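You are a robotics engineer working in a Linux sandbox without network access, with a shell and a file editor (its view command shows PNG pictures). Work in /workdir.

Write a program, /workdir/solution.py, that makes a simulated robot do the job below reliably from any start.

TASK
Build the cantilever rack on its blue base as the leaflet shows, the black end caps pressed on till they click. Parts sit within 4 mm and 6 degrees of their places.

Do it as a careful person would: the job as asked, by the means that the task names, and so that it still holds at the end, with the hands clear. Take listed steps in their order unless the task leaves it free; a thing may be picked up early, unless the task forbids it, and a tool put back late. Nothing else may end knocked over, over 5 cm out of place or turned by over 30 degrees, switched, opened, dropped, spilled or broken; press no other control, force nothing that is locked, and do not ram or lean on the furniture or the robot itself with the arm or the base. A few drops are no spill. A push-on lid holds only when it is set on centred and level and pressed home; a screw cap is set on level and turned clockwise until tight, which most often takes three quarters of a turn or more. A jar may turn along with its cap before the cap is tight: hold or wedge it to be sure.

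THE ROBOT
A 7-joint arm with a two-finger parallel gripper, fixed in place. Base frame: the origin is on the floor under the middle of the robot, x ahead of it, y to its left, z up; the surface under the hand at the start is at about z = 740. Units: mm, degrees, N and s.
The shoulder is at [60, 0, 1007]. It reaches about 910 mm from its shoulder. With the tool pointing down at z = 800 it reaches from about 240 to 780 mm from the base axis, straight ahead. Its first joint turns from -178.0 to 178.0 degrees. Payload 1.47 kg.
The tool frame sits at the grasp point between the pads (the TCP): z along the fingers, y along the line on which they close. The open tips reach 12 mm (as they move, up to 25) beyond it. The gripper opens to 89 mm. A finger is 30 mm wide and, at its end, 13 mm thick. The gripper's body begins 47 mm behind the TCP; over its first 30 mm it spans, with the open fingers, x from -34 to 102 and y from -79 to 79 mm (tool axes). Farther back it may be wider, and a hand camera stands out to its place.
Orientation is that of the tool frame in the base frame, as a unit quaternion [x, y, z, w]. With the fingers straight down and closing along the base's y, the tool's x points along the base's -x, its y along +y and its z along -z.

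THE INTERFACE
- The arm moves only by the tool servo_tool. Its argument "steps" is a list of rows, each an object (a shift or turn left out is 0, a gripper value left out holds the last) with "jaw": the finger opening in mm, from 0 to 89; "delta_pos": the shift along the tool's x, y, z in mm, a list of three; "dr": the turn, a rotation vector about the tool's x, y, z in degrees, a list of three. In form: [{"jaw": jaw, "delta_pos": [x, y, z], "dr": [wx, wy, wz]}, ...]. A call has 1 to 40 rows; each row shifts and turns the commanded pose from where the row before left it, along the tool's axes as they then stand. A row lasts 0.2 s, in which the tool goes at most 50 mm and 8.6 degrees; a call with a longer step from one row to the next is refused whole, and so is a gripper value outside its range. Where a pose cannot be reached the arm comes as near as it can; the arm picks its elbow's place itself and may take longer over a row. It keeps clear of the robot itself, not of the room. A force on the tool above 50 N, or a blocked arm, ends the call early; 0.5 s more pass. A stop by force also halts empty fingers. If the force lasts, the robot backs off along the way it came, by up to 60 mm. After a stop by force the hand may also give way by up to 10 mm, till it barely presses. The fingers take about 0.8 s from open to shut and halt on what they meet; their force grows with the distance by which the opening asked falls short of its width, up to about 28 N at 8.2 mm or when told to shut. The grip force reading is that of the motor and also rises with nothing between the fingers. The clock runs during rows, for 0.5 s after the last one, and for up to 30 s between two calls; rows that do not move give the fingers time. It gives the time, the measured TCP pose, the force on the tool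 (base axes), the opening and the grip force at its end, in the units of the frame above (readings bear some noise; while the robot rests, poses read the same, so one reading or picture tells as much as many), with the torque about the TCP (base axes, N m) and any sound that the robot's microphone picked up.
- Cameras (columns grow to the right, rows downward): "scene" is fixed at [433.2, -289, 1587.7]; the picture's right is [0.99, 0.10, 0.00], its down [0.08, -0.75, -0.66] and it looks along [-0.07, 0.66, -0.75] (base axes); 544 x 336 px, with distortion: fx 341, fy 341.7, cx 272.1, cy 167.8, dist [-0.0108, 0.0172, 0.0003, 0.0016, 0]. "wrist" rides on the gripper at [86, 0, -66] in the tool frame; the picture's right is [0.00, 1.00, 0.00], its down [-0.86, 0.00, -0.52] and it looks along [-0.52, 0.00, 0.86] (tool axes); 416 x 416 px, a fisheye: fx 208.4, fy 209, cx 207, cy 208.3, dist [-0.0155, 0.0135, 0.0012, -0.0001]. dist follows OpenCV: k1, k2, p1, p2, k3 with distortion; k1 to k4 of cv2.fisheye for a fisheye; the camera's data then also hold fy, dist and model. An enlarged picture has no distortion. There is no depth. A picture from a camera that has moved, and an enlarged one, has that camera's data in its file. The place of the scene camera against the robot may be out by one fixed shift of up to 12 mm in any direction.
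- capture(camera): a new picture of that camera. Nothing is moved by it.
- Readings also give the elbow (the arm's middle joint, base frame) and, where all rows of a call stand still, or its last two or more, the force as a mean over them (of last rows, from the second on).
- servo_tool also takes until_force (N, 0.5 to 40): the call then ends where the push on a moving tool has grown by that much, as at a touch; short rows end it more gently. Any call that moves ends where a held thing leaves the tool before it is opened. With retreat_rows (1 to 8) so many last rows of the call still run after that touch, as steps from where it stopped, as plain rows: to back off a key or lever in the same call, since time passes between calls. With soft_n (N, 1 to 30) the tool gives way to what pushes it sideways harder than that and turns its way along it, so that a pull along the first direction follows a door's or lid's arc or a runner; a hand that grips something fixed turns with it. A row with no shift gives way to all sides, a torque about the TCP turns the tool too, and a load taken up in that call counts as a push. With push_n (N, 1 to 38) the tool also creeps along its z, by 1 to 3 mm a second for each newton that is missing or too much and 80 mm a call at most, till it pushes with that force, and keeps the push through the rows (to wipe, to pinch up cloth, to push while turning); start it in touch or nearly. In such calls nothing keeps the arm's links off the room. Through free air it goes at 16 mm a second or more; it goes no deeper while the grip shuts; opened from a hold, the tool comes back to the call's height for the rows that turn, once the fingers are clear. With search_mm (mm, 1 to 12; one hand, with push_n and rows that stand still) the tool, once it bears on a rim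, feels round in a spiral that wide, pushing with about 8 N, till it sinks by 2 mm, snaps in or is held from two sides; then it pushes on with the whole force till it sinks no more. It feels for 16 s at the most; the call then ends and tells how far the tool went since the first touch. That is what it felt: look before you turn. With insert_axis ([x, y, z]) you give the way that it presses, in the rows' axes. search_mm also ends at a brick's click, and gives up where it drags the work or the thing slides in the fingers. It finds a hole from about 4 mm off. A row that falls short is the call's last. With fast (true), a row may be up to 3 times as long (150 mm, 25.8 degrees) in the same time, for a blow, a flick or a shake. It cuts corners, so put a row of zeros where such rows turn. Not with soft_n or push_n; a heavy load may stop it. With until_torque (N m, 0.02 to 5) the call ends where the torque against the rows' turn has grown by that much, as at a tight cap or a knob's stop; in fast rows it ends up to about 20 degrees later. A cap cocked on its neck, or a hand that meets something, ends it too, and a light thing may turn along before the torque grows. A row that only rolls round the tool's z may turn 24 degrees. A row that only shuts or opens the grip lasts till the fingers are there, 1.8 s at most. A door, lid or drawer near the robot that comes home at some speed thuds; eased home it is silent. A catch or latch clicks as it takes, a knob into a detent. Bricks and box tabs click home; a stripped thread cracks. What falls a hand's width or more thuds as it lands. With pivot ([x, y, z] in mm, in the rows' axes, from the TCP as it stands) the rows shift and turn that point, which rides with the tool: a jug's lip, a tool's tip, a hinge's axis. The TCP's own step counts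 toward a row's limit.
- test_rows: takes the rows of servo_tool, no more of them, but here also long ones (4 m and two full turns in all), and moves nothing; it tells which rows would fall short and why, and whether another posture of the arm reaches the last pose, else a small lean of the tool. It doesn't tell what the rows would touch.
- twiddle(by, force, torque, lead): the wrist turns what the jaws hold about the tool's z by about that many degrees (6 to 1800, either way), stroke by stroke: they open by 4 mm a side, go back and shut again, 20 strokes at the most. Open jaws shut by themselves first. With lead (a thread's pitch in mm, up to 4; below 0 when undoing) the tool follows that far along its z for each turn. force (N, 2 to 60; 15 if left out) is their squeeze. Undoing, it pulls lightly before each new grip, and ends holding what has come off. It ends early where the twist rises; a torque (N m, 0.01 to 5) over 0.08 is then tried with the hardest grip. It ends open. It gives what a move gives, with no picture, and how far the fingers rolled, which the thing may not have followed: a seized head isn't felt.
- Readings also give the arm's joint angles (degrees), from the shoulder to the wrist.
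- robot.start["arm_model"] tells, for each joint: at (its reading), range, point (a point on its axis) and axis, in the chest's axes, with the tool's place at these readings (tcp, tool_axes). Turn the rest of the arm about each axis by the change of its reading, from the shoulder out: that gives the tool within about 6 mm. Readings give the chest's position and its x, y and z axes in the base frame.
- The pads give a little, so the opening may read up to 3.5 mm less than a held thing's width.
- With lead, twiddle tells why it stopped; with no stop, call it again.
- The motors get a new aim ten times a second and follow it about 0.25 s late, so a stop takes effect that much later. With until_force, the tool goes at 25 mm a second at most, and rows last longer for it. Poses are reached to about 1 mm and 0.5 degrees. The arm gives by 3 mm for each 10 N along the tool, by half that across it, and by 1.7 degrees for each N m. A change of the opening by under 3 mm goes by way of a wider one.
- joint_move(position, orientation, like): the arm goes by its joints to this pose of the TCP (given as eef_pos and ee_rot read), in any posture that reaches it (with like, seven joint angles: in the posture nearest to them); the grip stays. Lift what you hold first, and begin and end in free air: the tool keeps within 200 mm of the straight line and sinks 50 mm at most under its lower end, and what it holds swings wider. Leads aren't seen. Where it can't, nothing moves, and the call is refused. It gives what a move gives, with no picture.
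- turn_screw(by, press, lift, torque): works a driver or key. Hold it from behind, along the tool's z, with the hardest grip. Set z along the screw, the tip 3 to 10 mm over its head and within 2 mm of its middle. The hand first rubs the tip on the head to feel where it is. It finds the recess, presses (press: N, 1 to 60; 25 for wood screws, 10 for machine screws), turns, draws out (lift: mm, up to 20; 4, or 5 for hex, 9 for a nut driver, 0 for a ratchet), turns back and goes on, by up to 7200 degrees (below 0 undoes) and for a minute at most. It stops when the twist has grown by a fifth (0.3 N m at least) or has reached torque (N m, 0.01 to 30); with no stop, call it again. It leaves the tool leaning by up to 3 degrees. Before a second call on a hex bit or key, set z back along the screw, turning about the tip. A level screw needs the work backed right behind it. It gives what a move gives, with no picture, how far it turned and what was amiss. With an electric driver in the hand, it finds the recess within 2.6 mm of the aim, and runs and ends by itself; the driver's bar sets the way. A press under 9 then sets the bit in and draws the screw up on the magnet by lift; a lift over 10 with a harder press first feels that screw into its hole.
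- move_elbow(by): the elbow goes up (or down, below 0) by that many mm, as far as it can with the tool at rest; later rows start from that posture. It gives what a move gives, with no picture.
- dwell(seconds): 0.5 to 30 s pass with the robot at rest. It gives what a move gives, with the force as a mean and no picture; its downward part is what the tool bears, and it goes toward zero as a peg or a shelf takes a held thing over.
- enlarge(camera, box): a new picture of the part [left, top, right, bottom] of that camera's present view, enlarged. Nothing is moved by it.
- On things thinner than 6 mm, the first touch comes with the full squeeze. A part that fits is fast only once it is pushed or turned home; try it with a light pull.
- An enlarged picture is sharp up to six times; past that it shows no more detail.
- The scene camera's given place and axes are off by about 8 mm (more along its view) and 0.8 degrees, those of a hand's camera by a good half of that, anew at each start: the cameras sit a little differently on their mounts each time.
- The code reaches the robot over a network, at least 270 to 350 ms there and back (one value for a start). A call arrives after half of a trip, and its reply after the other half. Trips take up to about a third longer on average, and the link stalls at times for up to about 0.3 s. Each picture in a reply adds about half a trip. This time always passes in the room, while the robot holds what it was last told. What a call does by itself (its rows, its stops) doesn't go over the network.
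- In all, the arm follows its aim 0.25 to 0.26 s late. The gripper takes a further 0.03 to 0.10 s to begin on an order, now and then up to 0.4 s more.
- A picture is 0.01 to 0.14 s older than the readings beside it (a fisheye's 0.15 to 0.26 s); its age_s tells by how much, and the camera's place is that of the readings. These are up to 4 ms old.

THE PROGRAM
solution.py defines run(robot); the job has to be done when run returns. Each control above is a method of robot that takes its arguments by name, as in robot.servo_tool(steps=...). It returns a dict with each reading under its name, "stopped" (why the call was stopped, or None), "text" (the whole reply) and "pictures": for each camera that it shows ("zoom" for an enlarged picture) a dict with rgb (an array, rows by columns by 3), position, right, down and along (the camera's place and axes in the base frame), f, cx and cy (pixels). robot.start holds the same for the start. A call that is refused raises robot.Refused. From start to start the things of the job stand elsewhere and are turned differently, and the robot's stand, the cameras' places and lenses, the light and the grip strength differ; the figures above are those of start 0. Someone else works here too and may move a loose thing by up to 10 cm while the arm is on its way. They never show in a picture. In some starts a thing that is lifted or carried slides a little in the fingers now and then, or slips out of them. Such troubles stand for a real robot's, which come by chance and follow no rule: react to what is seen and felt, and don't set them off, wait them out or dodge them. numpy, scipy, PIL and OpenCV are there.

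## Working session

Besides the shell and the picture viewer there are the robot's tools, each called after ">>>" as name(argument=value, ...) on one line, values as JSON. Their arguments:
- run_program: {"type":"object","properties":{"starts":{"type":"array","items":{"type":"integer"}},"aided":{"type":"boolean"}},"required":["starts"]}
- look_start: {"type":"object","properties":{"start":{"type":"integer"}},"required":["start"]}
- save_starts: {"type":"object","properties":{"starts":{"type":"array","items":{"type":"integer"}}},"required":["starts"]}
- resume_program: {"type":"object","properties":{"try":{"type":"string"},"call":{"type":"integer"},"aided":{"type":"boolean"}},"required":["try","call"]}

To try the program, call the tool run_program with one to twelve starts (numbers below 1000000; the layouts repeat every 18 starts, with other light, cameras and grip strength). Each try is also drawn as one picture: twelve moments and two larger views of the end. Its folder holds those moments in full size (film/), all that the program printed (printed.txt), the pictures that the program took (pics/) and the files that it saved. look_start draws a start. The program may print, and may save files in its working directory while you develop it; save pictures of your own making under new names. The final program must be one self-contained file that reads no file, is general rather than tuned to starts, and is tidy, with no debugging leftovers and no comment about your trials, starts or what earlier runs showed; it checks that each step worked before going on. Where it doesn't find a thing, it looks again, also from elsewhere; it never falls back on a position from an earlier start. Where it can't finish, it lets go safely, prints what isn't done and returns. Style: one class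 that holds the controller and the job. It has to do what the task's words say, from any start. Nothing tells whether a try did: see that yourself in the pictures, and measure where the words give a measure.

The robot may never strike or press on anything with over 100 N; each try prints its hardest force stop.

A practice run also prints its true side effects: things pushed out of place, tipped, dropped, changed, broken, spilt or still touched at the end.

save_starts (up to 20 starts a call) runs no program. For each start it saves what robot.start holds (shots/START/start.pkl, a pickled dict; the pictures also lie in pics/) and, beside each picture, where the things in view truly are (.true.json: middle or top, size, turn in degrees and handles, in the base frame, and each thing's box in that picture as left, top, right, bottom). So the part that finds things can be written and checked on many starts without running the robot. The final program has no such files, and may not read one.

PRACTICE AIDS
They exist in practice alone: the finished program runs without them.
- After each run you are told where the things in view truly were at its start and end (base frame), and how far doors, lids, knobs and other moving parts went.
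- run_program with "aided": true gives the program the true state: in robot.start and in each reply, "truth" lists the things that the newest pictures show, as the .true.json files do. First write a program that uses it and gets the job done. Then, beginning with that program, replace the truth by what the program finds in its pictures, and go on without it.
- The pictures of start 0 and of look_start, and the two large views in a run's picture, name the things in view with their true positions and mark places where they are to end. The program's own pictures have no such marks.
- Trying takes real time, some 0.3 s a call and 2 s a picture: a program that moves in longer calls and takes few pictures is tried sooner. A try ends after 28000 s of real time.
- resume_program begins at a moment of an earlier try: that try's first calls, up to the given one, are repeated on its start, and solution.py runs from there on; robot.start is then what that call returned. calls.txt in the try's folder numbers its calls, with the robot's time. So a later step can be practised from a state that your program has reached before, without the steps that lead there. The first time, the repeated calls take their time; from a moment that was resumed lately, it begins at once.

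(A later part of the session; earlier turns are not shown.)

```bash
cd /workdir; cat dev/src/a_*.py dev/src/b_*.py dev/src/c_*.py
```

```text
"""Build the cantilever rack on its base, in the order of the leaflet.

The wrist camera finds every part, holder and obstacle by fitting its known shape to the pictures. Each
part is then gripped in a way that suits its place in the rack (it is set down and gripped anew where it
lies badly), measured in the fingers, and fed into its place by sight and feel.

Lengths are in mm, angles in degrees and forces in N. A pose is a 4 x 4 matrix; so is a box, which maps the
cube from -1 to 1 to the space that it fills.
"""
from itertools import islice, product
from types import SimpleNamespace

import cv2
import numpy as np
from scipy.spatial import ConvexHull
from scipy.spatial.transform import Rotation

TABLE_Z = 740.0
SHOULDER = np.array([60.0, 0.0, 1007.0])
UP = np.array([0.0, 0.0, 1.0])
CORNERS = np.array(list(product((-1.0, 1.0), repeat=3)))


# ---------------------------------------------------------------- poses and boxes

def frame(rotation=np.eye(3), position=(0, 0, 0)):
    pose = np.eye(4)
    pose[:3, :3], pose[:3, 3] = rotation, position
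    return pose


def shift(x=0.0, y=0.0, z=0.0):
    return frame(position=(x, y, z))


def turn(x=0.0, y=0.0, z=0.0):
    """The pose that turns by this rotation vector."""
    return frame(cv2.Rodrigues(np.radians([x, y, z], dtype=float))[0])


def inverse(pose):
    return np.linalg.inv(pose)


def moved(pose, points):
    return points @ np.swapaxes(pose[..., :3, :3], -1, -2) + pose[..., None, :3, 3]


def unit(vectors):
    return vectors / (np.linalg.norm(vectors, axis=-1, keepdims=True) + 1e-9)


def difference(a, b):
    """The shift and the rotation vector that take pose a to pose b, in the axes of a."""
    step = inverse(a) @ b
    return np.r_[step[:3, 3], Rotation.from_matrix(step[:3, :3]).as_rotvec(degrees=True)]


def stepped(pose, step):
    return pose @ shift(*step[:3]) @ turn(*step[3:])


def azimuth(point):
    return np.degrees(np.arctan2(point[..., 1] - SHOULDER[1], point[..., 0] - SHOULDER[0]))


def radius(point):
    return np.linalg.norm(point[..., :2] - SHOULDER[:2], axis=-1)


def box(x, y, z):
    """The box that spans these ranges; a single number stands for a range about zero."""
    spans = np.array([(-s, s) if np.isscalar(s) else s for s in (x, y, z)], float)
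    return frame(np.diag(np.ptp(spans, axis=1) / 2), spans.mean(1))


def halves(boxes):
    return np.linalg.norm(boxes[..., :3, :3], axis=-2)


def box_distance(points, boxes):
    """How far each point is from each box (points by boxes); below zero inside."""
    size = halves(boxes)
    axes = boxes[:, :3, :3] / size[:, None]
    local = points @ axes.transpose(1, 0, 2).reshape(3, -1)
    out = np.abs(local.reshape(len(points), -1, 3) - np.einsum('mi,mij->mj', boxes[:, :3, 3], axes)) - size
    return np.linalg.norm(np.maximum(out, 0), axis=2) + np.minimum(out.max(2), 0)


def box_gaps(first, second):
    """The gap between the boxes of each pair, by separating axes; below zero where they overlap."""
    a, b = halves(first), halves(second)
    axes = np.swapaxes(first[:, :3, :3] / a[:, None], 1, 2)
    r = axes @ (second[:, :3, :3] / b[:, None])
    t = np.einsum('nij,nj->ni', axes, second[:, :3, 3] - first[:, :3, 3])
    q = np.abs(r)
    gap = np.maximum((np.abs(t) - a - np.einsum('nij,nj->ni', q, b)).max(1),
                     (np.abs(np.einsum('ni,nij->nj', t, r)) - b - np.einsum('ni,nij->nj', a, q)).max(1))
    after, before = [1, 2, 0], [2, 0, 1]
    across = (np.abs(t[:, before, None] * r[:, after] - t[:, after, None] * r[:, before])
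              - a[:, after, None] * q[:, before] - a[:, before, None] * q[:, after]
              - b[:, None, after] * q[:, :, before] - b[:, None, before] * q[:, :, after])
    length = np.sqrt(np.maximum(1 - r * r, 1e-9))
    return np.maximum(gap, np.where(length > 0.05, across / length, -np.inf).max((1, 2)))


def clearance(bodies, obstacles, enough):
    """The least gap between each body (a row of boxes) and the obstacles, or enough if it is wider."""
    result = np.full(len(bodies), float(enough))
    if len(bodies) == 0 or len(obstacles) == 0:
        return result
    flat = bodies.reshape(-1, 4, 4)
    centres, reach = flat[:, :3, 3], np.linalg.norm(halves(flat), axis=1) + enough
    low, high = (centres - reach[:, None]).min(0), (centres + reach[:, None]).max(0)
    extent = np.abs(obstacles[:, :3, :3]).sum(2)
    obstacles = obstacles[((obstacles[:, :3, 3] + extent > low) & (obstacles[:, :3, 3] - extent < high)).all(1)]
    for start in range(0, len(flat) if len(obstacles) else 0, 4000):
        some = slice(start, start + 4000)
        i, j = np.nonzero(box_distance(centres[some], obstacles) < reach[some, None])
        np.minimum.at(result, (i + start) // bodies.shape[1], box_gaps(flat[i + start], obstacles[j]))
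    return result


def ray_hits(origin, targets, boxes):
    """How far the ray towards each target goes before it enters each box (targets by boxes)."""
    local = inverse(boxes).astype(np.float32)
    start = local[:, :3, :3] @ origin.astype(np.float32) + local[:, :3, 3]
    pace = local[:, :3, :3] @ unit(targets - origin).T.astype(np.float32)
    pace[np.abs(pace) < 1e-9] = 1e-9
    middle, half = -start[..., None] / pace, 1 / np.abs(pace)
    enter, leave = (middle - half).max(1), (middle + half).min(1)
    return np.where((enter < leave) & (enter > 0), enter, np.inf).T


# ---------------------------------------------------------------- the things of the job

GREY, BLUE, GREEN, ORANGE, YELLOW, BLACK, WOOD, OTHER, PRINT, HIDDEN, CLAIMED = range(11)


def piece(colour, x, y, z, bevel=(0, 0), rounding=0.0, circular=False):
    """A convex piece: a box or an upright cylinder, with rounded edges or a bevel below and above."""
    bounds = box(x, y, z)
    size = halves(bounds) - rounding
    angles = np.arange(12) * np.pi / 6
    ring = 1.02 * np.c_[np.cos(angles), np.sin(angles)] if circular else CORNERS[::2, :2]
    levels = {(-size[2], bevel[0]), (bevel[0] - size[2], 0), (size[2] - bevel[1], 0), (size[2], bevel[1])}
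    vertices = np.vstack([np.c_[ring * (size[:2] - inset), np.full(len(ring), h)] for h, inset in levels])
    return SimpleNamespace(colour=colour, box=bounds, rounding=rounding, vertices=vertices + bounds[:3, 3])


def shape(pieces, spacing, count=1):
    """Points along the edges, on the faces and inside of a thing, by which it is matched to pictures."""
    boxes = np.array([p.box for p in pieces])
    edges, faces = [], []
    random = np.random.default_rng(0)
    for number, part in enumerate(pieces):
        hull = ConvexHull(part.vertices)
        for corners, neighbours, plane in zip(hull.points[hull.simplices], hull.neighbors, hull.equations):
            area = np.linalg.norm(np.cross(corners[1] - corners[0], corners[2] - corners[0])) / 2
            mix = random.dirichlet((1, 1, 1), int(np.ceil(area / (1.5 * spacing) ** 2)))
            faces += [np.r_[m @ corners, plane[:3], area / len(mix), number] for m in mix]
            for k, other in enumerate(hull.equations[neighbours]):
                if plane[:3] @ other[:3] < 0.999 and tuple(plane) < tuple(other):
                    a, b = corners[k - 1], corners[k - 2]
                    n = max(1, round(np.linalg.norm(b - a) / spacing))
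                    edges += [np.r_[a + (b - a) * (i + 0.5) / n, unit(b - a), plane[:3], other[:3], number]
                              for i in range(n)]
    edges, faces = np.array(edges), np.array(faces)
    colours = np.array([p.colour for p in pieces])
    volumes = halves(boxes).prod(1) * (colours == colours[0])
    owners = random.choice(len(pieces), 400, p=volumes ** 0.7 / (volumes ** 0.7).sum())
    inside = moved(boxes[owners], random.uniform(-0.7, 0.7, (400, 1, 3)))[:, 0]
    corners = moved(boxes, CORNERS).reshape(-1, 3)
    return SimpleNamespace(
        count=count, boxes=boxes, colours=colours, corners=corners, inside=inside,
        vertices=np.vstack([p.vertices for p in pieces]), rounding=np.array([p.rounding for p in pieces]),
        centre=volumes @ boxes[:, :3, 3] / volumes.sum(), reach=np.linalg.norm(corners, axis=1).max(),
        edge=edges[:, :3], tangent=edges[:, 3:6], sides=edges[:, 6:12].reshape(-1, 2, 3),
        edge_piece=edges[:, 12].astype(int),
        face=faces[:, :3], normal=faces[:, 3:6], area=faces[:, 6], face_piece=faces[:, 7].astype(int))


SPIGOTS = (-90, 90)
FRONT_POCKETS = (-80, -2, 76)
BACK_POCKETS = (-60, 40)
SHAPES = {
    'base': shape([piece(BLUE, (x - 16, x + 16), 80, (0, 22), rounding=1.5) for x in SPIGOTS]
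                  + [piece(BLUE, 76, (y - 12.5, y + 12.5), (0, 21.3), rounding=1.5) for y in (-50, 50)]
                  + [piece(GREY, (x - 10, x + 10), (40, 60), (22, 62), bevel=(0, 2)) for x in SPIGOTS], 7),
    'upright': shape([piece(BLUE, 12.5, 12.5, 120)]
                     + [piece(GREY, 12, (-23, -12.5), (z - 26, z)) for z in FRONT_POCKETS]
                     + [piece(GREY, 12, (12.5, 23), (z - 26, z)) for z in BACK_POCKETS], 5, count=2),
    'tie': shape([piece(GREEN, 100, 7.5, (5.5, 20.5))]
                 + [piece(GREEN, (x - 8, x + 8), (-7.5, -1.5), (-20.5, 5.5), bevel=(1.5, 0)) for x in SPIGOTS],
                 4, count=2),
    'arm': shape([piece(ORANGE, 10, (-49, 49), (3, 23)),
                  piece(ORANGE, 8, (43, 49), (-23, 3), bevel=(1.5, 0))], 3, count=6),
    'pin': shape([piece(YELLOW, 7, 7, (-5, 19), bevel=(0, 1.5), circular=True),
                  piece(YELLOW, 4, 4, (-19, -5), bevel=(1.5, 0), circular=True)], 2.5, count=6),
    'cap': shape([piece(BLACK, 12.5, 12.5, (-2.5, 9.5), bevel=(0, 2)),
                  piece(BLACK, 10, 10, (-9.5, -2.5), bevel=(1, 0))], 2.5, count=2),
    'arm holder': shape([piece(WOOD, 85, 135, (0, 8))]
                        + [piece(WOOD, 85, (y - 4, y + 4), (8, 36.5)) for y in (-77.2, -29.2, 57.8, 105.8)], 9),
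    'tie holder': shape([piece(WOOD, 70, 48, (0, 8))]
                        + [piece(WOOD, (x - 5, x + 5), 48, (8, 27.5)) for x in (-55, 55)], 6),
    'upright holder': shape([piece(WOOD, 85, 45, (0, 18))]
                            + [piece(WOOD, (x - 9, x + 9), 9, (18, 36)) for x in (-42, 42)], 6),
    'pin holder': shape([piece(WOOD, 65, 45, (0, 22))], 6),
    'leaflet': shape([piece(PRINT, 210, (0, 297), (-3, 0))], 12),
}
LEAFLET_LEAN = shift(z=5) @ turn(x=60)
LEAFLET_BACK = inverse(LEAFLET_LEAN) @ np.array([box(210, (30 * k + 10, 190), (0, 52 * k + 10)) for k in range(1, 5)])
PARTS = ('upright', 'tie', 'arm', 'pin', 'cap')


# ---------------------------------------------------------------- the robot

JOINT_POINTS = np.array([[60, 0, 1007], [60, 0, 1007], [60, 0, 1300], [112.5, 0, 1300],
                         [35, 0, 1642.5], [35, 0, 1642.5], [-41, 0, 1739.5]])
TOOL_AT_ZERO = shift(-41, 0, 1889.25) @ turn(z=180)
JOINT_LOW = np.array([-175, -116, -175, -3, -175, -95, -175.0])
JOINT_HIGH = np.array([175, 118, 175, 181, 175, 178, 175.0])
LINKS = ((2, box((5, 170), 75, (1130, 1360))), (3, box((-15, 160), 75, (1250, 1480))),
         (4, box((-15, 85), 80, (1480, 1690))), (5, box((-82, 80), 48, (1595, 1700))))
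POLE = box((-121, -69), (149, 201), (TABLE_Z, 1900))
COLUMN = box((-5, 125), 65, (TABLE_Z, 1070))
GROUND = box(1500, 1500, (TABLE_Z - 200, TABLE_Z))
CAMERA = shift(86.4, 0, -66.3) @ turn(y=-31.165) @ turn(z=90)
HAND = np.array([box(25, 51, (-75, -47)), box(38, 50, (-190, -75)), box(6, 80, (-90, -45)),
                 box((-54, -30), 17, (-122, -85)), shift(91, 0, -83) @ turn(y=-31) @ box(12.5, 12.5, 12.5),
                 shift(57, 0, -110) @ turn(y=-33) @ box(30, 5, 5)])
WIDE_OPEN = 88.0


def fingertip(gap):
    """How far the fingers reach beyond the tool's origin at this opening."""
    return np.sqrt(55 ** 2 - (gap / 2 - 9) ** 2) - 29.7


def fingers(gap):
    """The boxes of both fingers in the tool's frame, from the tips back."""
    tip = fingertip(gap)
    steps = ((7.5, 10, 0), (12, 25, 10), (17, 42, 25), (31, 72, 42))
    return np.array([box(16, sorted((side * gap / 2, side * (gap / 2 + thick))), (tip - back, tip - front))
                     for thick, back, front in steps for side in (-1, 1)])


def link_poses(joints):
    """For each row of joint angles, how each of the seven links has moved from the zero posture."""
    angles = np.radians(joints)
    steps = np.tile(np.eye(4), (len(joints), 7, 1, 1))
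    for k in range(7):
        i, j = (2, 0) if k % 2 else (0, 1)
        steps[:, k, i, i] = steps[:, k, j, j] = np.cos(angles[:, k])
        steps[:, k, j, i] = np.sin(angles[:, k])
        steps[:, k, i, j] = -steps[:, k, j, i]
        steps[:, k, :3, 3] = JOINT_POINTS[k] - steps[:, k, :3, :3] @ JOINT_POINTS[k]
        if k:
            steps[:, k] = steps[:, k - 1] @ steps[:, k]
    return steps


def tool_poses(joints):
    return link_poses(joints)[:, 6] @ TOOL_AT_ZERO


def link_boxes(joints):
    links = link_poses(joints)
    return np.stack([links[:, k] @ bounds for k, bounds in LINKS], axis=1)


def solve_joints(targets, joints, rounds=14):
    """Joint angles for these tool poses near the given ones, and whether each pose is reached."""
    joints = np.array(joints, float)
    freedom = np.array([1, 1, 0.15, 1, 1, 1, 1])
    for _ in range(rounds):
        links = link_poses(joints)
        tool = links[:, 6] @ TOOL_AT_ZERO
        twist = np.cross(tool[:, :3, :3], targets[:, :3, :3], axis=1).sum(2) / 2
        error = np.c_[targets[:, :3, 3] - tool[:, :3, 3], 200 * twist]
        axes = np.stack([links[:, k, :3, 1 if k % 2 else 2] for k in range(7)], axis=1)
        pivots = np.einsum('nkij,kj->nki', links[:, :, :3, :3], JOINT_POINTS) + links[:, :, :3, 3]
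        jacobian = np.concatenate([np.cross(axes, tool[:, None, :3, 3] - pivots), 200 * axes], axis=2)
        jacobian *= freedom[:, None]
        square = np.swapaxes(jacobian, 1, 2) @ jacobian + 30 * np.eye(6)
        step = np.degrees(jacobian @ np.linalg.solve(square, error[..., None]))[..., 0] * freedom
        joints += step * np.minimum(1, 25 / (np.abs(step).max(1, keepdims=True) + 1e-9))
    error = tool_poses(joints) - targets
    joints[:, ::2] = (joints[:, ::2] + 180) % 360 - 180
    return joints, (np.abs(error[:, :3, 3]).max(1) < 0.5) & (np.abs(error[:, :3, :3]).max((1, 2)) < 0.005)


def first_guess(targets, swing, flip):
    """Rough joint angles for tool poses, with the elbow swung aside and the wrist flipped or not."""
    joints = np.zeros((len(targets), 7))
    wrist = targets[:, :3, 3] - 247 * targets[:, :3, 2]
    offset = -76 * flip * unit(np.cross(targets[:, :3, 2], turn(z=90)[:3, :3].dot((wrist - SHOULDER).T).T))
    for _ in range(3):
        centre = wrist - offset
        span = np.clip(np.linalg.norm(centre - SHOULDER, axis=1), 120, 640)
        joints[:, 3] = 180 - np.degrees(np.arccos((297.7 ** 2 + 351.2 ** 2 - span ** 2) / (2 * 297.7 * 351.2))) + 22.9
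        joints[:, [0, 1, 4, 5, 6]], joints[:, 2] = 0, swing
        reach = moved(link_poses(joints)[:, 3], JOINT_POINTS[4:5])[:, 0] - SHOULDER
        rise = np.clip((centre[:, 2] - SHOULDER[2]) / np.hypot(reach[:, 0], reach[:, 2]), -1, 1)
        joints[:, 1] = np.degrees(np.arccos(rise) - np.arctan2(reach[:, 0], reach[:, 2]))
        joints[:, 0] = azimuth(centre) - azimuth(moved(link_poses(joints)[:, 3], JOINT_POINTS[4:5])[:, 0])
        r = np.swapaxes(link_poses(joints)[:, 3, :3, :3], 1, 2) @ targets[:, :3, :3] @ TOOL_AT_ZERO[:3, :3].T
        joints[:, 4] = np.degrees(np.arctan2(flip * r[:, 1, 2], flip * r[:, 0, 2]))
        joints[:, 5] = flip * np.degrees(np.arccos(np.clip(r[:, 2, 2], -1, 1)))
        joints[:, 6] = np.degrees(np.arctan2(flip * r[:, 2, 1], -flip * r[:, 2, 0]))
        offset = -76 * link_poses(joints)[:, 5, :3, 0]
    return joints


def awkwardness(joints):
    """A cost for postures near the joints' limits or near a straight elbow or wrist; infinite too near."""
    spare = np.minimum(joints - JOINT_LOW, JOINT_HIGH - joints).min(1)
    cost = (np.maximum(30 - spare, 0) / 12) ** 2 + (np.maximum(55 - joints[:, 3], 0) / 15) ** 2
    cost += (np.maximum(22 - np.abs(joints[:, 5]), 0) / 12) ** 2 + (joints[:, 2] / 45) ** 2
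    cost += (np.maximum(-35 - joints[:, 1], 0) / 15) ** 2 + (joints[:, 4] / 150) ** 2 + (joints[:, 5] < 0)
    return np.where((spare > 7) & (joints[:, 3] > 30), cost, np.inf)


def postures(targets):
    """The most comfortable joint angles for each tool pose, and their cost."""
    best, cost = np.zeros((len(targets), 7)), np.full(len(targets), np.inf)
    reachable = np.linalg.norm(targets[:, :3, 3] - 247 * targets[:, :3, 2] - SHOULDER, axis=1) < 725
    for swing, flip in ((0, 1), (0, -1), (30, 1), (-30, 1), (30, -1), (-30, -1)):
        todo = np.flatnonzero(reachable & (cost > 0.5 + (flip < 0) + abs(swing) / 60))
        if len(todo):
            joints, reached = solve_joints(targets[todo], first_guess(targets[todo], swing, flip), 10)
            price = np.where(reached, awkwardness(joints), np.inf)
            better = price < cost[todo]
            best[todo[better]], cost[todo[better]] = joints[better], price[better]
    return best, cost
```

```bash
cd /workdir; cat dev/src/d_*.py dev/src/f_*.py
```

```text
# ---------------------------------------------------------------- pictures

def table_colour(rgb):
    """The colour of the grey table: the commonest bright colour that is nearly neutral."""
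    pixels = cv2.blur(rgb, (3, 3)).reshape(-1, 3).astype(float)
    pixels = pixels[pixels.min(1) > 0.35 * np.percentile(pixels.min(1), 95) + 1]
    tint = np.log(pixels[:, ::2] / pixels[:, 1:2])
    tries = tint[::len(tint) // 300 + 1]
    near = np.abs(tint[::7] - tries[:, None]).max(2) < 0.04
    best = tries[(near.sum(1) * np.exp(-(((tries - (0.0, -0.1)) / 0.25) ** 2).sum(1))).argmax()]
    return np.median(pixels[np.abs(tint - best).max(1) < 0.05], axis=0)


def colour_labels(rgb, grey):
    x = cv2.GaussianBlur(rgb.astype(np.float32), (0, 0), 0.6) / grey.astype(np.float32)
    h, s, v = cv2.split(cv2.cvtColor(x, cv2.COLOR_RGB2HSV))
    label = np.full(h.shape, OTHER, np.uint8)
    label[(s < 0.2) & (v > 0.45)] = GREY
    label[(v < 0.5) & (s * v < 0.09)] = BLACK
    label[(h > 213) & (h < 250) & (s > 0.25) & (s * v > 0.08)] = BLUE
    label[(h > 95) & (h < 165) & (s > 0.3) & (s * v > 0.1)] = GREEN
    warm = (h < 68) & (s > 0.2) & (s * v > 0.2)
    label[warm] = WOOD
    label[warm & (h > 38) & (s > 0.42)] = YELLOW
    label[warm & (s > 0.4) & (h < 14 + 9 * s + 5 * v)] = ORANGE
    return label


def project(view, eye, points):
    """The pixels at which a camera with the pose eye shows these points, and their depths."""
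    local = (points - eye[:3, 3]) @ eye[:3, :3]
    depth = np.maximum(local[..., 2], 1.0)
    return local[..., :2] / depth[..., None] * view.f + view.centre, depth


def labels_at(label, pixels):
    index = np.rint(pixels).astype(int)
    x, y = index[..., 0], index[..., 1]
    inside = (x >= 0) & (y >= 0) & (x < label.shape[1]) & (y < label.shape[0])
    return np.where(inside, label.ravel()[np.where(inside, y * label.shape[1] + x, 0)], HIDDEN)


def outline_mask(view, eye, boxes, grow):
    """The pixels that these boxes cover when they are grown by so many mm."""
    mask = np.zeros(view.label.shape, np.uint8)
    pixels, depth = project(view, eye, moved(boxes, CORNERS * (1 + grow / halves(boxes))[:, None]))
    for corners in pixels[depth.min(1) > 5]:
        cv2.fillConvexPoly(mask, cv2.convexHull(np.rint(corners).astype(np.int32)), 1)
    return mask > 0


def votes_for(colour):
    """How strongly a pixel with each label speaks for or against a thing of this colour."""
    votes = np.full(CLAIMED + 1, -0.15)
    votes[[GREY, OTHER, PRINT, WOOD, BLACK, HIDDEN, CLAIMED]] = -1, -0.7, -1, -0.5, -0.4, 0, 0
    votes[colour] = 0.3 if colour == GREY else 1
    if colour == GREY:
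        votes[[BLUE, BLACK, OTHER]] = -1, 0, 0
    return votes


VOTES = np.array([votes_for(colour) for colour in range(PRINT + 1)])
TAPS = np.arange(-10, 11)
LAGS = TAPS[:, None] - TAPS[4:-4]
SLOPE = (LAGS * np.exp(-LAGS ** 2 / 4.5) / 4.3).astype(np.float32)
STEP = (-np.sign(LAGS) * (np.abs(LAGS) <= 4) / 4).astype(np.float32)


def find_edges(view, pixels, pace, colour, sense):
    """Search across edges, six paces either way, for where this colour ends (sense 1) or begins (-1).

    Gives how many paces off each edge lies, and whether there is one.
    """
    grid = (pixels[:, None] + pace[:, None] * TAPS[:, None]).astype(np.float32)
    slope = np.swapaxes(cv2.remap(view.tone, grid, None, cv2.INTER_LINEAR), 1, 2) @ SLOPE
    slope = np.linalg.norm(slope - 0.6 * slope.mean(1, keepdims=True), axis=1)
    within = cv2.remap(view.label, grid, None, cv2.INTER_NEAREST) == colour[:, None]
    change = np.clip(within @ STEP * sense[:, None], 0, 1)
    rows = np.arange(len(pixels))
    best = (slope * (0.05 + change) * np.exp(-(TAPS[4:-4] / 9) ** 2)).argmax(1).clip(1, 11)
    for _ in range(2):
        best = (best + slope[rows[:, None], best[:, None] + (-1, 0, 1)].argmax(1) - 1).clip(1, 11)
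    a, b, c = (slope[rows, best + k] for k in (-1, 0, 1))
    found = (b >= np.maximum(a, c)) & (change[rows, best] > 0.2)
    return best - 6 + np.clip((a - c) / np.minimum(2 * (a - 2 * b + c), -1e-9), -1, 1), found


def match_edges(form, eye, view, reach, others):
    """Look for the outline of a shape within reach of where it should be.

    The camera's pose eye and the other things (boxes, colours) are given in the shape's frame. For each
    visible point of the outline this gives its place, its outward direction, how far out the picture shows
    it, whether it does, and the size of a pixel there.
    """
    origin = eye[:3, 3]
    facing = np.einsum('nkj,nj->nk', form.sides, origin - form.edge)
    on = np.flatnonzero(facing[:, 0] * facing[:, 1] < 0)
    out = unit(np.cross(form.tangent[on], form.edge[on] - origin))
    out *= np.sign(np.einsum('nj,nkj->n', out, form.sides[on]))[:, None]
    owner = form.edge_piece[on]
    points = form.edge[on] + out * form.rounding[owner, None]
    pixels, depth = project(view, eye, points)
    keep = (depth > 20) & (pixels > 6).all(1) & (pixels < np.array(view.label.shape[::-1]) - 7).all(1)
    points, out, owner, pixels = points[keep], out[keep], owner[keep], pixels[keep]
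    if len(points) == 0:
        return points, out, np.zeros(0), np.zeros(0, bool), np.zeros(0)
    across = project(view, eye, points + out)[0] - pixels
    grain = 1 / np.linalg.norm(across, axis=1)
    boxes, colours = np.concatenate([form.boxes, others[0]]), np.concatenate([form.colours, others[1]])
    aside = out * np.maximum(0.8, 1.3 * grain)[:, None]
    hits = ray_hits(origin, np.vstack([points - aside, points + aside]), boxes).reshape(2, len(points), -1)
    hits[:, np.arange(len(points)), owner] = np.inf
    nearest = hits.min(2) - np.linalg.norm(points - origin, axis=1)
    own, beyond = colours[owner], np.where(np.isfinite(nearest[1]), colours[hits[1].argmin(1)], GREY)
    keep = (nearest[0] > -2.5) & (nearest[1] > -6) & (beyond != own) & ((own != GREY) | (beyond == BLUE))
    if not keep.any():
        return points[keep], out[keep], np.zeros(0), np.zeros(0, bool), np.zeros(0)
    pace = np.maximum(reach / 6, grain[keep] / 2)
    offset, found = find_edges(view, pixels[keep], across[keep] * pace[:, None],
                               np.where(own == GREY, beyond, own)[keep], np.where(own == GREY, -1, 1)[keep])
    return points[keep], out[keep], offset * pace, found, grain[keep]


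def match_faces(form, eye, view, label, others):
    """The visible area of a shape, the part of it that has the right colour, and the sum of its votes."""
    origin = eye[:3, 3]
    area = form.area * np.einsum('nj,nj->n', form.normal, unit(origin - form.face))
    seen = labels_at(label, project(view, eye, form.face)[0])
    on = np.flatnonzero((area > 0) & (seen != HIDDEN))
    if len(on) == 0:
        return np.zeros(3)
    hits = ray_hits(origin, form.face[on], np.concatenate([form.boxes, others[0]]))
    hits[np.arange(len(on)), form.face_piece[on]] = np.inf
    on = on[hits.min(1) > np.linalg.norm(form.face[on] - origin, axis=1) - 1.5]
    colour = form.colours[form.face_piece[on]]
    painted = colour != GREY
    return np.array([painted, painted & (seen[on] == colour), VOTES[colour, seen[on]]]) @ area[on]


def edge_rows(points, out):
    """How far each outline point moves outward for a step (shift, rotation vector) of its frame."""
    return np.c_[out, np.radians(np.cross(points, out))]


def firmness(spreads, about=np.eye(4)):
    """Rows that hold a pose to where it is, within these spreads of shift and turn in the frame about."""
    axes = about[:3, :3].T
    rows = np.r_[edge_rows(np.tile(about[:3, 3], (3, 1)), axes), np.c_[np.zeros((3, 3)), axes]]
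    return rows / np.array(spreads, float)[:, None]


def robust_step(rows, offsets, weights, scales, holds, drift):
    """The step that best explains the offsets, paying little heed to those far beyond their scales."""
    step = np.zeros(rows.shape[1])
    for widen in (2.0, 1.4, 1.0, 1.0):
        trust = weights / (1 + ((offsets - rows @ step) / (widen * scales)) ** 2)
        step = np.linalg.solve(rows.T @ (rows * trust[:, None]) + holds.T @ holds,
                               rows.T @ (offsets * trust) - holds.T @ holds @ drift)
    return step


# The frame of each part's main piece, with z along its axis, and the leans of that axis that are tried.
SPINES = {'upright': (np.eye(4), (0, 80, 85, 90)), 'tie': (shift(z=13) @ turn(y=90), (0, 70, 78, 84, 90)),
          'arm': (shift(z=13) @ turn(x=90), (0, 45, 60, 74, 82, 90)),
          'pin': (shift(z=7), (0, 65, 90)), 'cap': (shift(z=3.5), (0, 65, 90))}
FLAT = firmness((30, 30, 0.3, 0.1, 0.1, 15))
LOOSE = firmness((10, 10, 10, 15, 15, 15))


class Stuck(Exception):
    """A step didn't work out."""


class RackBuilder:
    """Sees, plans and builds."""

    def __init__(self, robot):
        self.robot = robot
        self.reading = robot.start
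        self.mount = CAMERA
        self.grey = None
        self.table = None
        self.things = []
        self.unexplored = np.array([box(1200, 1200, (TABLE_Z, 1005))])
        self.bias = np.zeros(3)
        self.tool = frame(Rotation.from_quat(self.reading['ee_rot']).as_matrix(), self.reading['eef_pos'])
        self.held = None
        self.grip = None
        self.made = 0
```

```bash
cd /workdir; cat dev/src/g_*.py dev/src/h_*.py
```

```text
    # ------------------------------------------------------------ seeing

    def add(self, kind, pose):
        self.made += 1
        self.things.append(SimpleNamespace(number=self.made, kind=kind, pose=pose, slot=None, tries=0))
        return self.things[-1]

    def all_of(self, kind):
        return [thing for thing in self.things if thing.kind == kind]

    def scenery(self, *without):
        """The boxes of all known things but these, and their colours."""
        things = [thing for thing in self.things if thing not in without]
        return (np.concatenate([np.zeros((0, 4, 4))] + [t.pose @ SHAPES[t.kind].boxes for t in things]),
                np.concatenate([np.zeros(0, int)] + [SHAPES[t.kind].colours for t in things]))

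    def make_view(self, picture, gap):
        axes = np.array([picture['right'], picture['down'], picture['along']]).T
        tool = frame(Rotation.from_matrix(axes).as_matrix(), picture['position']) @ inverse(CAMERA)
        if self.grey is None:
            self.grey = table_colour(picture['rgb'])
        return SimpleNamespace(
            tool=tool, f=picture['f'], centre=np.array([picture['cx'], picture['cy']]),
            tone=((picture['rgb'] / self.grey) ** 1.6).astype(np.float32),
            label=colour_labels(picture['rgb'], self.grey),
            hand=tool @ np.concatenate([fingers(gap), HAND[[0, 2]]]))

    def sights(self, views, centre, reach, *without):
        """Each view with its camera's pose and with the boxes that lie in line with this ball."""
        boxes, colours = self.scenery(*without)
        result = []
        for view in views:
            eye = view.tool @ self.mount
            every = np.concatenate([boxes, view.hand])
            line = eye[:3, 3] + np.linspace(0.1, 1.2, 12)[:, None] * (centre - eye[:3, 3])
            near = box_distance(line, every).min(0) < reach + 30
            result.append((view, eye, every[near], np.r_[colours, [BLACK] * len(view.hand)][near]))
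        return result

    def best_views(self, views, centre, count):
        """The sharpest of the views that show this point."""
        sharp = []
        for view in views:
            eye = view.tool @ self.mount
            pixel, depth = project(view, eye, centre)
            if labels_at(view.label, pixel) != HIDDEN and np.isinf(ray_hits(eye[:3, 3], centre[None], view.hand)).all():
                sharp.append((depth / view.f, view))
        return [view for _, view in sorted(sharp, key=lambda pair: pair[0])[:count]]

    @staticmethod
    def edge_evidence(kind, pose, sights, reach):
        """Rows for the thing's pose and the camera's mount, offsets, weights, scales, and the share that fits."""
        local = inverse(pose)
        table, fitting, total = [np.zeros((0, 15))], 0, 0
        for view, eye, boxes, colours in sights:
            eye = local @ eye
            points, out, offset, found, grain = match_edges(SHAPES[kind], eye, view, reach, (local @ boxes, colours))
            fitting += (found & (np.abs(offset) < 0.5 + 0.7 * grain)).sum()
            total += len(found)
            points, out, offset, grain = points[found], out[found], offset[found], grain[found]
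            seen = (points - eye[:3, 3]) @ eye[:3, :3]
            weight = min(1, 25 / max(len(points), 1)) / ((0.4 * grain) ** 2 + (0.001 * seen[:, 2]) ** 2 + 0.02)
            table.append(np.c_[edge_rows(points, out), -edge_rows(seen, out @ eye[:3, :3]), offset, weight,
                               np.maximum(reach / 5, 0.15 + 0.4 * grain)])
        return np.vstack(table), fitting / (total + 5)

    def fit(self, kind, pose, sights, reaches, holds):
        """The pose nearby at which the thing's outline meets the edges in the pictures, and how well it does."""
        start, share = pose, 0
        for reach in reaches:
            table, share = self.edge_evidence(kind, pose, sights, reach)
            pose = stepped(pose, robust_step(table[:, :6], *table[:, 12:].T, holds, difference(start, pose)))
        return pose, share

    @staticmethod
    def coverage(kind, pose, sights, labels=None):
        """For each view: the thing's visible area, the part with its colour, and the sum of its votes."""
        local = inverse(pose)
        return np.array([match_faces(SHAPES[kind], local @ eye, view, labels[k] if labels else view.label,
                                     (local @ boxes, colours))
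                         for k, (view, eye, boxes, colours) in enumerate(sights)]).reshape(-1, 3)

    def calibrate(self, views, things, reaches):
        """Fit the camera's place on the hand together with the poses of things that lie flat on the table."""
        size = 6 * len(things) + 6
        holds = np.kron(np.eye(len(things) + 1), FLAT)
        holds[-6:, -6:] = firmness((5, 5, 5, 0.5, 0.5, 0.5))
        for reach in reaches:
            rows, tables, drift = [], [], []
            for k, thing in enumerate(things):
                sights = self.sights(views, thing.pose[:3, 3], SHAPES[thing.kind].reach, thing)
                tables.append(self.edge_evidence(thing.kind, thing.pose, sights, reach)[0])
                rows.append(np.zeros((len(tables[-1]), size)))
                rows[-1][:, 6 * k:6 * k + 6], rows[-1][:, -6:] = tables[-1][:, :6], tables[-1][:, 6:12]
                drift.append(difference(self.levelled(thing.pose), thing.pose))
            step = robust_step(np.vstack(rows), *np.vstack(tables)[:, 12:].T, holds,
                               np.concatenate(drift + [difference(CAMERA, self.mount)])).reshape(-1, 6)
            for thing, change in zip(things, step):
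                thing.pose = stepped(thing.pose, change)
            self.mount = stepped(self.mount, step[-1])

    @staticmethod
    def levelled(pose):
        """The same place and heading, flat on the table."""
        return shift(*pose[:2, 3], TABLE_Z) @ turn(z=np.degrees(np.arctan2(pose[1, 0], pose[0, 0])))

    def unclaimed(self, view, colour):
        """The view's labels without the hand, and without what known things of this colour account for."""
        eye = view.tool @ self.mount
        boxes, colours = self.scenery()
        label = view.label.copy()
        if colour != BLACK:
            boxes = boxes[(colours == colour) | (colours == PRINT)]
        label[(label == colour) & outline_mask(view, eye, boxes, 2.5)] = CLAIMED
        label[outline_mask(view, eye, view.hand, 2)] = HIDDEN
        return label

    def likelihood(self, views, labels, points, colour):
        """The mean vote of the views for a thing of this colour at each point."""
        total, count = np.zeros(points.shape[:-1]), np.zeros(points.shape[:-1])
        for view, label in zip(views, labels):
            seen = labels_at(label, project(view, view.tool @ self.mount, points)[0])
            total += VOTES[colour, seen]
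            count += seen != HIDDEN
        return total / np.maximum(count, 2)

    def rough_poses(self, kind, seed, views, labels):
        """A few poses near the seed in which the thing lies within what all views show of its colour."""
        form = SHAPES[kind]
        pitch = np.clip(form.reach / 20, 2.5, 6)
        spine, leans = SPINES.get(kind, (np.eye(4), ()))
        room = form.reach + 10
        low = np.r_[seed[:2] - 2 * room, TABLE_Z - 1.5 * pitch]
        top = 2 * form.reach + 50 if leans else 40
        size = np.ceil(np.array([4 * room, 4 * room, top]) / pitch).astype(int) + 3
        grid = low + pitch * np.moveaxis(np.indices(size), 0, -1)
        core = tuple(slice(1, -1) for _ in range(3))
        volume = np.full(size, -1.0)
        for layer in range(2, size[2] - 1):
            wide = layer * pitch < 110 or 0 not in leans
            span = slice(1, -1) if wide else slice(size[0] // 2 - 12, size[0] // 2 + 12)
            volume[span, span, layer] = self.likelihood(views, labels, grid[span, span, layer], form.colours[0])
        if leans:
            inside = moved(inverse(spine) @ form.boxes[0], np.random.default_rng(0).uniform(-0.8, 0.8, (40, 3)))
            turns = [turn(z=yaw) @ turn(y=lean) for lean in leans
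                     for yaw in np.arange(0, 360 if 0 < lean < 90 else 180, np.clip(500 / form.reach, 5, 20))
                     if lean or yaw < 1]
            anchors = np.argwhere(volume[core] > 0.35) + 1
        else:
            inside, turns = form.inside[:100], [turn(z=yaw) for yaw in range(0, 360, 5)]
            anchors = np.argwhere(np.ones((*size[:2], 1))) + (0, 0, 1.5)
        anchors = anchors[np.linalg.norm(low[:2] + pitch * anchors[:, :2] - seed[:2], axis=1) < room]
        if len(anchors) == 0:
            return []
        anchors = anchors[::len(anchors) // 1500 + 1]
        scores = np.zeros((len(turns), len(anchors)))
        for k, rotation in enumerate(turns):
            cells = np.rint(moved(rotation, inside) / pitch + anchors[0] % 1).astype(int)
            cells = anchors.astype(int)[:, None] + cells
            scores[k] = volume[cells[..., 0], cells[..., 1], cells[..., 2].clip(0, size[2] - 1)].mean(1)
        poses = []
        axes = np.array(turns)[:, :3, 2 if leans else 0]
        while len(poses) < 4 and scores.max() > 0.15:
            k, a = np.unravel_index(scores.argmax(), scores.shape)
            poses.append(shift(*low + pitch * anchors[a]) @ turns[k])
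            alike = np.abs(axes @ axes[k]) > np.cos(2 * pitch / form.reach + 0.05)
            scores[np.ix_(alike, np.linalg.norm(anchors - anchors[a], axis=1) < 3.5)] = 0
        if not leans:
            return [pose @ turn(z=yaw) for pose in poses[:2] for yaw in (0, 180)]
        return [pose @ turn(x=flip) @ turn(z=roll) @ inverse(spine) for pose in poses for flip in (0, 180)
                for roll in range(0, {'pin': 1, 'cap': 90}.get(kind, 360), 30)]

    def recognise(self, kinds, seed, views):
        """The best account of what is seen at the seed as a thing of one of these kinds: (kind, pose) or None."""
        views = self.best_views(views, seed, 6)
        labels = [self.unclaimed(view, SHAPES[kinds[0]].colours[0]) for view in views]
        solid = np.concatenate([self.scenery()[0], GROUND[None]])
        best, best_score = None, 0
        for kind in kinds:
            form = SHAPES[kind]
            sights = self.sights(views, seed, 2 * form.reach)
            poses = self.rough_poses(kind, seed, views, labels)
            if len(poses) > 6:
                sunk = clearance(np.array(poses)[:, None] @ form.boxes, solid, 0)
                gains = [self.coverage(kind, pose, sights[:4], labels)[:, 2].sum() * 0.97 ** -min(depth + 4, 0)
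                         for pose, depth in zip(poses, sunk)]
                poses = [poses[k] for k in np.argsort(gains)[::-1][:7]]
            holds = LOOSE if kind in PARTS else FLAT
            first = np.clip(form.reach / 6, 4, 12)
            for pose in poses:
                pose, share = self.fit(kind, pose, sights, (first, first, first / 2, 3, 2), holds)
                area, right, gain = self.coverage(kind, pose, sights, labels).T
                sunk = clearance((pose @ form.boxes)[None], solid, 0)[0]
                score = gain.sum() * (0.2 + share) * 0.95 ** -min(sunk + 2, 0)
                good = (right > 0.4 * area) & (right > 0.03 * form.area.sum())
                if score > best_score and share > 0.4 and good.sum() >= 2 and gain.sum() > 0.3 * area.sum() and sunk > -8:
                    best, best_score = (kind, pose), score
        return best

    def find(self, views, *kinds):
        """Look in these views for the things of these kinds (all of one colour) that aren't known yet."""
        colour = SHAPES[kinds[0]].colours[0]
        spot = np.clip(min(np.sort(halves(SHAPES[kind].boxes[0]))[1] for kind in kinds), 5, 40)
        points = self.table.cells[:, :, None] + UP * np.arange(6, 60 if kinds[0] in PARTS else 20, 8)[:, None]
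        untried, misses, odds = self.table.within.copy(), 0, None
        while misses < 6:
            missing = [kind for kind in kinds if len(self.all_of(kind)) < SHAPES[kind].count]
            if not missing:
                return
            if odds is None:
                labels = [self.unclaimed(view, colour) for view in views]
                odds = np.zeros(points.shape[:3])
                odds[untried] = np.maximum(self.likelihood(views, labels, points[untried], colour), 0)
                odds = cv2.GaussianBlur(odds, (0, 0), spot / 10)
            best = np.unravel_index((odds * untried[..., None]).argmax(), odds.shape)
            if odds[best] < 0.2 or not untried[best[:2]]:
                return
            found = self.recognise(missing, points[best], views)
            if found:
                self.add(*found)
                odds = None
            else:
                untried &= np.linalg.norm(points[:, :, 0, :2] - points[best][:2], axis=2) > 2 * spot + 10
                misses += 1

    def map_table(self, views):
        """Find the grey work table among its neighbours, as a grid of cells that are on it."""
        steps = np.arange(-930, 931, 6.0)
        cells = np.stack(np.meshgrid(steps + SHOULDER[0], steps, [TABLE_Z], indexing='ij'), -1)[:, :, 0]
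        labels = [self.unclaimed(view, GREY) for view in views]
        bare = ((self.likelihood(views, labels, cells, GREY) > 0.12) & (radius(cells) < 930)).astype(np.uint8)
        bare[(np.abs(cells[..., :2] - (15, 48)) < (155, 172)).all(2)] = 0
        _, regions, stats, _ = cv2.connectedComponentsWithStats(cv2.morphologyEx(bare, cv2.MORPH_OPEN, np.ones((4, 4))))
        if len(stats) < 2:
            raise Stuck('the table is not in sight')
        largest = regions == 1 + stats[1:, cv2.CC_STAT_AREA].argmax()
        top = cv2.fillConvexPoly(np.zeros_like(bare), cv2.convexHull(cv2.findNonZero(largest.astype(np.uint8))), 1)
        inset = 6 * cv2.distanceTransform(top, cv2.DIST_L2, 5)
        self.table = SimpleNamespace(cells=cells, inset=inset, within=cv2.dilate(top, np.ones((5, 5))) > 0)

    # ------------------------------------------------------------ moving

    def call(self, control, **arguments):
        reply = getattr(self.robot, control)(**arguments)
        if 'eef_pos' in reply:
            self.reading = reply
            self.tool = frame(Rotation.from_quat(reply['ee_rot']).as_matrix(), reply['eef_pos'] - self.bias)
            self.carry_along()
        return reply

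    def carry_along(self):
        if self.held:
            self.held.pose = self.tool @ self.grip

    @property
    def joints(self):
        return np.array(self.reading['joint angles'], float)

    def obstacles(self, *without):
        """The boxes of all that stands on the table and around it, but these things and what is held."""
        boxes = [self.scenery(self.held, *without)[0], [POLE, COLUMN], self.unexplored]
        return np.concatenate(boxes + [leaflet.pose @ LEAFLET_BACK for leaflet in self.all_of('leaflet')])

    def free_space(self, joints, enough):
        """How near the arm, the hand and what it holds come to anything in each posture."""
        body = np.concatenate([HAND, fingers(self.reading['finger_gap'])]
                              + ([self.grip @ SHAPES[self.held.kind].boxes] if self.held else []))
        obstacles = np.concatenate([self.obstacles(), [GROUND]])
        return np.minimum(clearance(tool_poses(joints)[:, None] @ body, obstacles, enough),
                          self.arm_space(joints, enough))

    def arm_space(self, joints, enough, *without):
        obstacles = np.concatenate([self.obstacles(*without), [GROUND]])
        return clearance(link_boxes(joints), obstacles[(obstacles != COLUMN).any((1, 2))], enough)

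    def is_free(self, start, end):
        """Whether the way between two postures, straight in the joints, keeps well clear of everything."""
        share = np.linspace(0, 1, int(np.abs(end - start).max() / 2.5) + 3)
        joints = start + share[:, None] * (end - start)
        space = self.free_space(joints, 30)
        places = tool_poses(joints)[:, :3, 3]
        need = np.minimum(space[0] - 1 + 0.1 * np.linalg.norm(places - places[0], axis=1),
                          space[-1] - 1 + 0.1 * np.linalg.norm(places - places[-1], axis=1))
        return (space >= np.minimum(need, 25)).all()

    def routes(self, goal):
        """Free ways from here to the posture goal, as lists of postures; the low and direct ones first."""
        ends = np.array([self.joints, goal])
        if self.is_free(*ends):
            yield [goal]
        poses = tool_poses(ends)
        for height, inward in ((900, 0), (980, 0), (1060, 0), (1060, 0.15), (1130, 0.15), (1220, 0.25), (1300, 0.3)):
            high = poses.copy()
            high[:, :2, 3] -= inward * (poses[:, :2, 3] - SHOULDER[:2]) * (radius(poses[:, :3, 3]) > 480)[:, None]
            high[:, 2, 3] = np.maximum(poses[:, 2, 3], height)
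            over, reached = solve_joints(high, ends)
            if not reached.all() or np.isinf(awkwardness(over)).any() or np.abs(over - ends).max() > 100:
                continue
            usable = [self.is_free(ends[0], over[0]), self.is_free(over[1], goal)]
            if usable[0] and self.is_free(over[0], goal):
                yield [over[0], goal]
            if usable[1] and self.is_free(ends[0], over[1]):
                yield [over[1], goal]
            if all(usable) and self.is_free(*over):
                yield [*over, goal]
        random = np.random.default_rng(0)
        for _ in range(60):
            via = ends.copy()
            via[:, 1:4:2] = random.uniform((-30, 60), (15, 120))
            via += random.uniform(0, 0.5) * (via[::-1] - via) * random.integers(0, 2, 7)
            if (self.free_space(via, 30) >= 30).all() and all(map(self.is_free, [ends[0], *via], [*via, goal])):
                yield [*via, goal]

    def swing_to(self, goal):
        """Move the joints straight to this posture, in legs that keep near the straight line."""
        start = self.joints
        places = tool_poses(start + np.linspace(0, 1, 9)[:, None] * (goal - start))[:, :3, 3]
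        bulge = np.linalg.norm(places - np.linspace(places[0], places[-1], 9), axis=1).max()
        sag = places[[0, -1], 2].min() - places[:, 2].min()
        legs = int(np.sqrt(max(bulge / 110, sag / 25))) + 1
        for joints in start + (np.arange(legs)[:, None] + 1) / legs * (goal - start):
            if np.abs(joints - self.joints).max() < 0.3:
                continue
            pose = tool_poses(joints[None])[0]
            reply = self.call('joint_move', position=pose[:3, 3].tolist(), like=joints.tolist(),
                              orientation=Rotation.from_matrix(pose[:3, :3]).as_quat().tolist())
            self.check(reply)

    def check(self, reply):
        if reply['stopped']:
            raise Stuck(f"the move was stopped ({reply['stopped']})")

    def travel(self, goal):
        """Go to this posture by a free way."""
        for attempt in range(4):
            route = next(islice(self.routes(goal), attempt, None), None)
            if route is None:
                break
            try:
                for joints in route:
                    self.swing_to(joints)
                return
            except self.robot.Refused:
                continue
        raise Stuck('there is no free way')

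    def glide(self, *poses, pace=40.0, rest=1, **options):
        """Move the tool through these poses on straight lines, at pace mm a row, then let it come to rest."""
        rows, last = [], self.tool
        for pose in poses:
            step = difference(last, pose)
            count = int(max(np.linalg.norm(step[:3]) / pace, np.linalg.norm(step[3:]) / 7)) + 1
            for k in range(count):
                along = turn(*-step[3:] * k / count)[:3, :3] @ step[:3] / count
                rows.append({'delta_pos': along.tolist(), 'dr': (step[3:] / count).tolist()})
            last = pose
        rows += [{}] * rest
        for first in range(0, len(rows), 40):
            reply = self.call('servo_tool', steps=rows[first:first + 40], **options)
            if reply['stopped']:
                break
        return reply

    def set_jaw(self, gap):
        return self.call('servo_tool', steps=[{'jaw': float(gap)}])

    # ------------------------------------------------------------ looking

    def photograph(self, points, least=26):
        """An enlarged picture of these points from where the hand is."""
        lens = self.robot.start['pictures']['wrist']
        local = moved(inverse(self.tool @ self.mount), points)
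        angle = np.arctan2(np.hypot(*local[:, :2].T), local[:, 2])
        pixels = unit(local[:, :2]) * angle[:, None] * lens['f'] + (lens['cx'], lens['cy'])
        half = np.clip(np.ptp(pixels, axis=0).max() / 2, least, 0.68 * lens['f'])
        middle = np.clip((pixels.min(0) + pixels.max(0)) / 2, half, np.array(lens['rgb'].shape[1::-1]) - half)
        reply = self.call('enlarge', camera='wrist', box=np.r_[middle - half, middle + half].astype(int).tolist())
        view = self.make_view(reply['pictures']['zoom'], self.reading['finger_gap'])
        self.tool = view.tool
        self.carry_along()
        return view

    def look(self, centre, reach, earlier=(), distances=(330, 400, 470), leans=(8, 20, 32), rolls=(0,)):
        """Picture a disc from a free place, and from another side than the earlier views do."""
        poses, slants = [], []
        for distance, lean, heading, roll in product(distances, leans, range(0, 360, 30), rolls):
            back = (turn(z=heading) @ turn(y=lean))[:3, 2]
            place = centre + distance * back
            outward = turn(z=azimuth(place) + roll)[:3, 0]
            side = unit(np.cross(outward, back))
            axes = np.array([np.cross(back, side), side, -back]).T
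            poses.append(frame(axes, place) @ turn(y=20) @ shift(*-CAMERA[:3, 3]))
            slants.append(np.r_[back, distance])
        slants = np.array(slants)
        joints, cost = postures(np.array(poses))
        cost += slants[:, 3] / 150 + np.abs(joints - self.joints).max(1) / 90
        cost += 0 if len(earlier) else 12 * (1 - slants[:, 2])
        for view in earlier:
            parallax = np.degrees(np.arccos(slants[:, :3] @ unit((view.tool @ CAMERA)[:3, 3] - centre) * 0.9999))
            cost += (np.maximum(45 - parallax, 0) / 18) ** 2
        tall = self.scenery(self.held)[0]
        tall = tall[box_distance(centre[None], tall)[0] > 25]
        if len(tall):
            hits = ray_hits(centre, centre + slants[:, :3], tall @ np.diag([1.2, 1.2, 1.2, 1]))
            cost += 5 * (hits.min(1) < slants[:, 3])
        good = np.flatnonzero(np.isfinite(cost))
        good = good[self.free_space(joints[good], 30) >= 30]
        for k in good[np.argsort(cost[good])][:4]:
            try:
                self.travel(joints[k])
            except Stuck:
                continue
            return [self.photograph(centre + reach * np.r_[np.eye(3)[:2], -np.eye(3)[:2]] @ unit(poses[k][:3, :3].T))]
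        return []

    def overview(self, heading):
        return self.look(np.r_[SHOULDER[:2], TABLE_Z] + 540 * turn(z=heading)[:3, 0], 900,
                         distances=(620, 660), leans=(6, 14, 22))

    def survey(self):
        """Picture all of the table that is within reach, each patch of it from two sides."""
        cells = self.table.cells[(self.table.inset > 10) & (radius(self.table.cells) < 870)]
        order = np.argsort(azimuth(cells) * np.sign(np.median(azimuth(cells)) - self.joints[0]))
        views = []
        for sector in np.array_split(cells[order], 5):
            near = sector[radius(sector) < np.percentile(radius(sector), 65)].mean(0)
            far = sector[radius(sector) > np.percentile(radius(sector), 35)].mean(0)
            first = self.look(near + 20 * UP, 270, distances=(430, 480))
            views += first + self.look(far + 20 * UP, 290, first, distances=(430, 480))
        return views

    def explore(self):
        """Find the table and all that stands on it, keeping above everything until that is done."""
        self.glide(shift(z=max(1120 - self.tool[2, 3], 10)) @ self.tool)
        heading = azimuth(self.tool[:3, 3])
        views = self.overview(heading)
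        self.map_table(views)
        heading = np.median(azimuth(self.table.cells[self.table.inset > 0]))
        side = np.sign(heading - self.joints[0] + 1e-6)
        views += self.overview(heading - 22 * side) + self.overview(heading + 22 * side)
        self.map_table(views)
        views += self.survey()
        self.find(views, 'base')
        if not self.all_of('base'):
            raise Stuck('the base is not in sight')
        base = self.all_of('base')[0]
        close = []
        for roll in (90, -90):
            close += self.look(base.pose[:3, 3], 150, close, rolls=(roll,))
        self.calibrate(views + close, [base], (20, 14, 10, 6, 4, 3, 2, 2))
        return views + close
```

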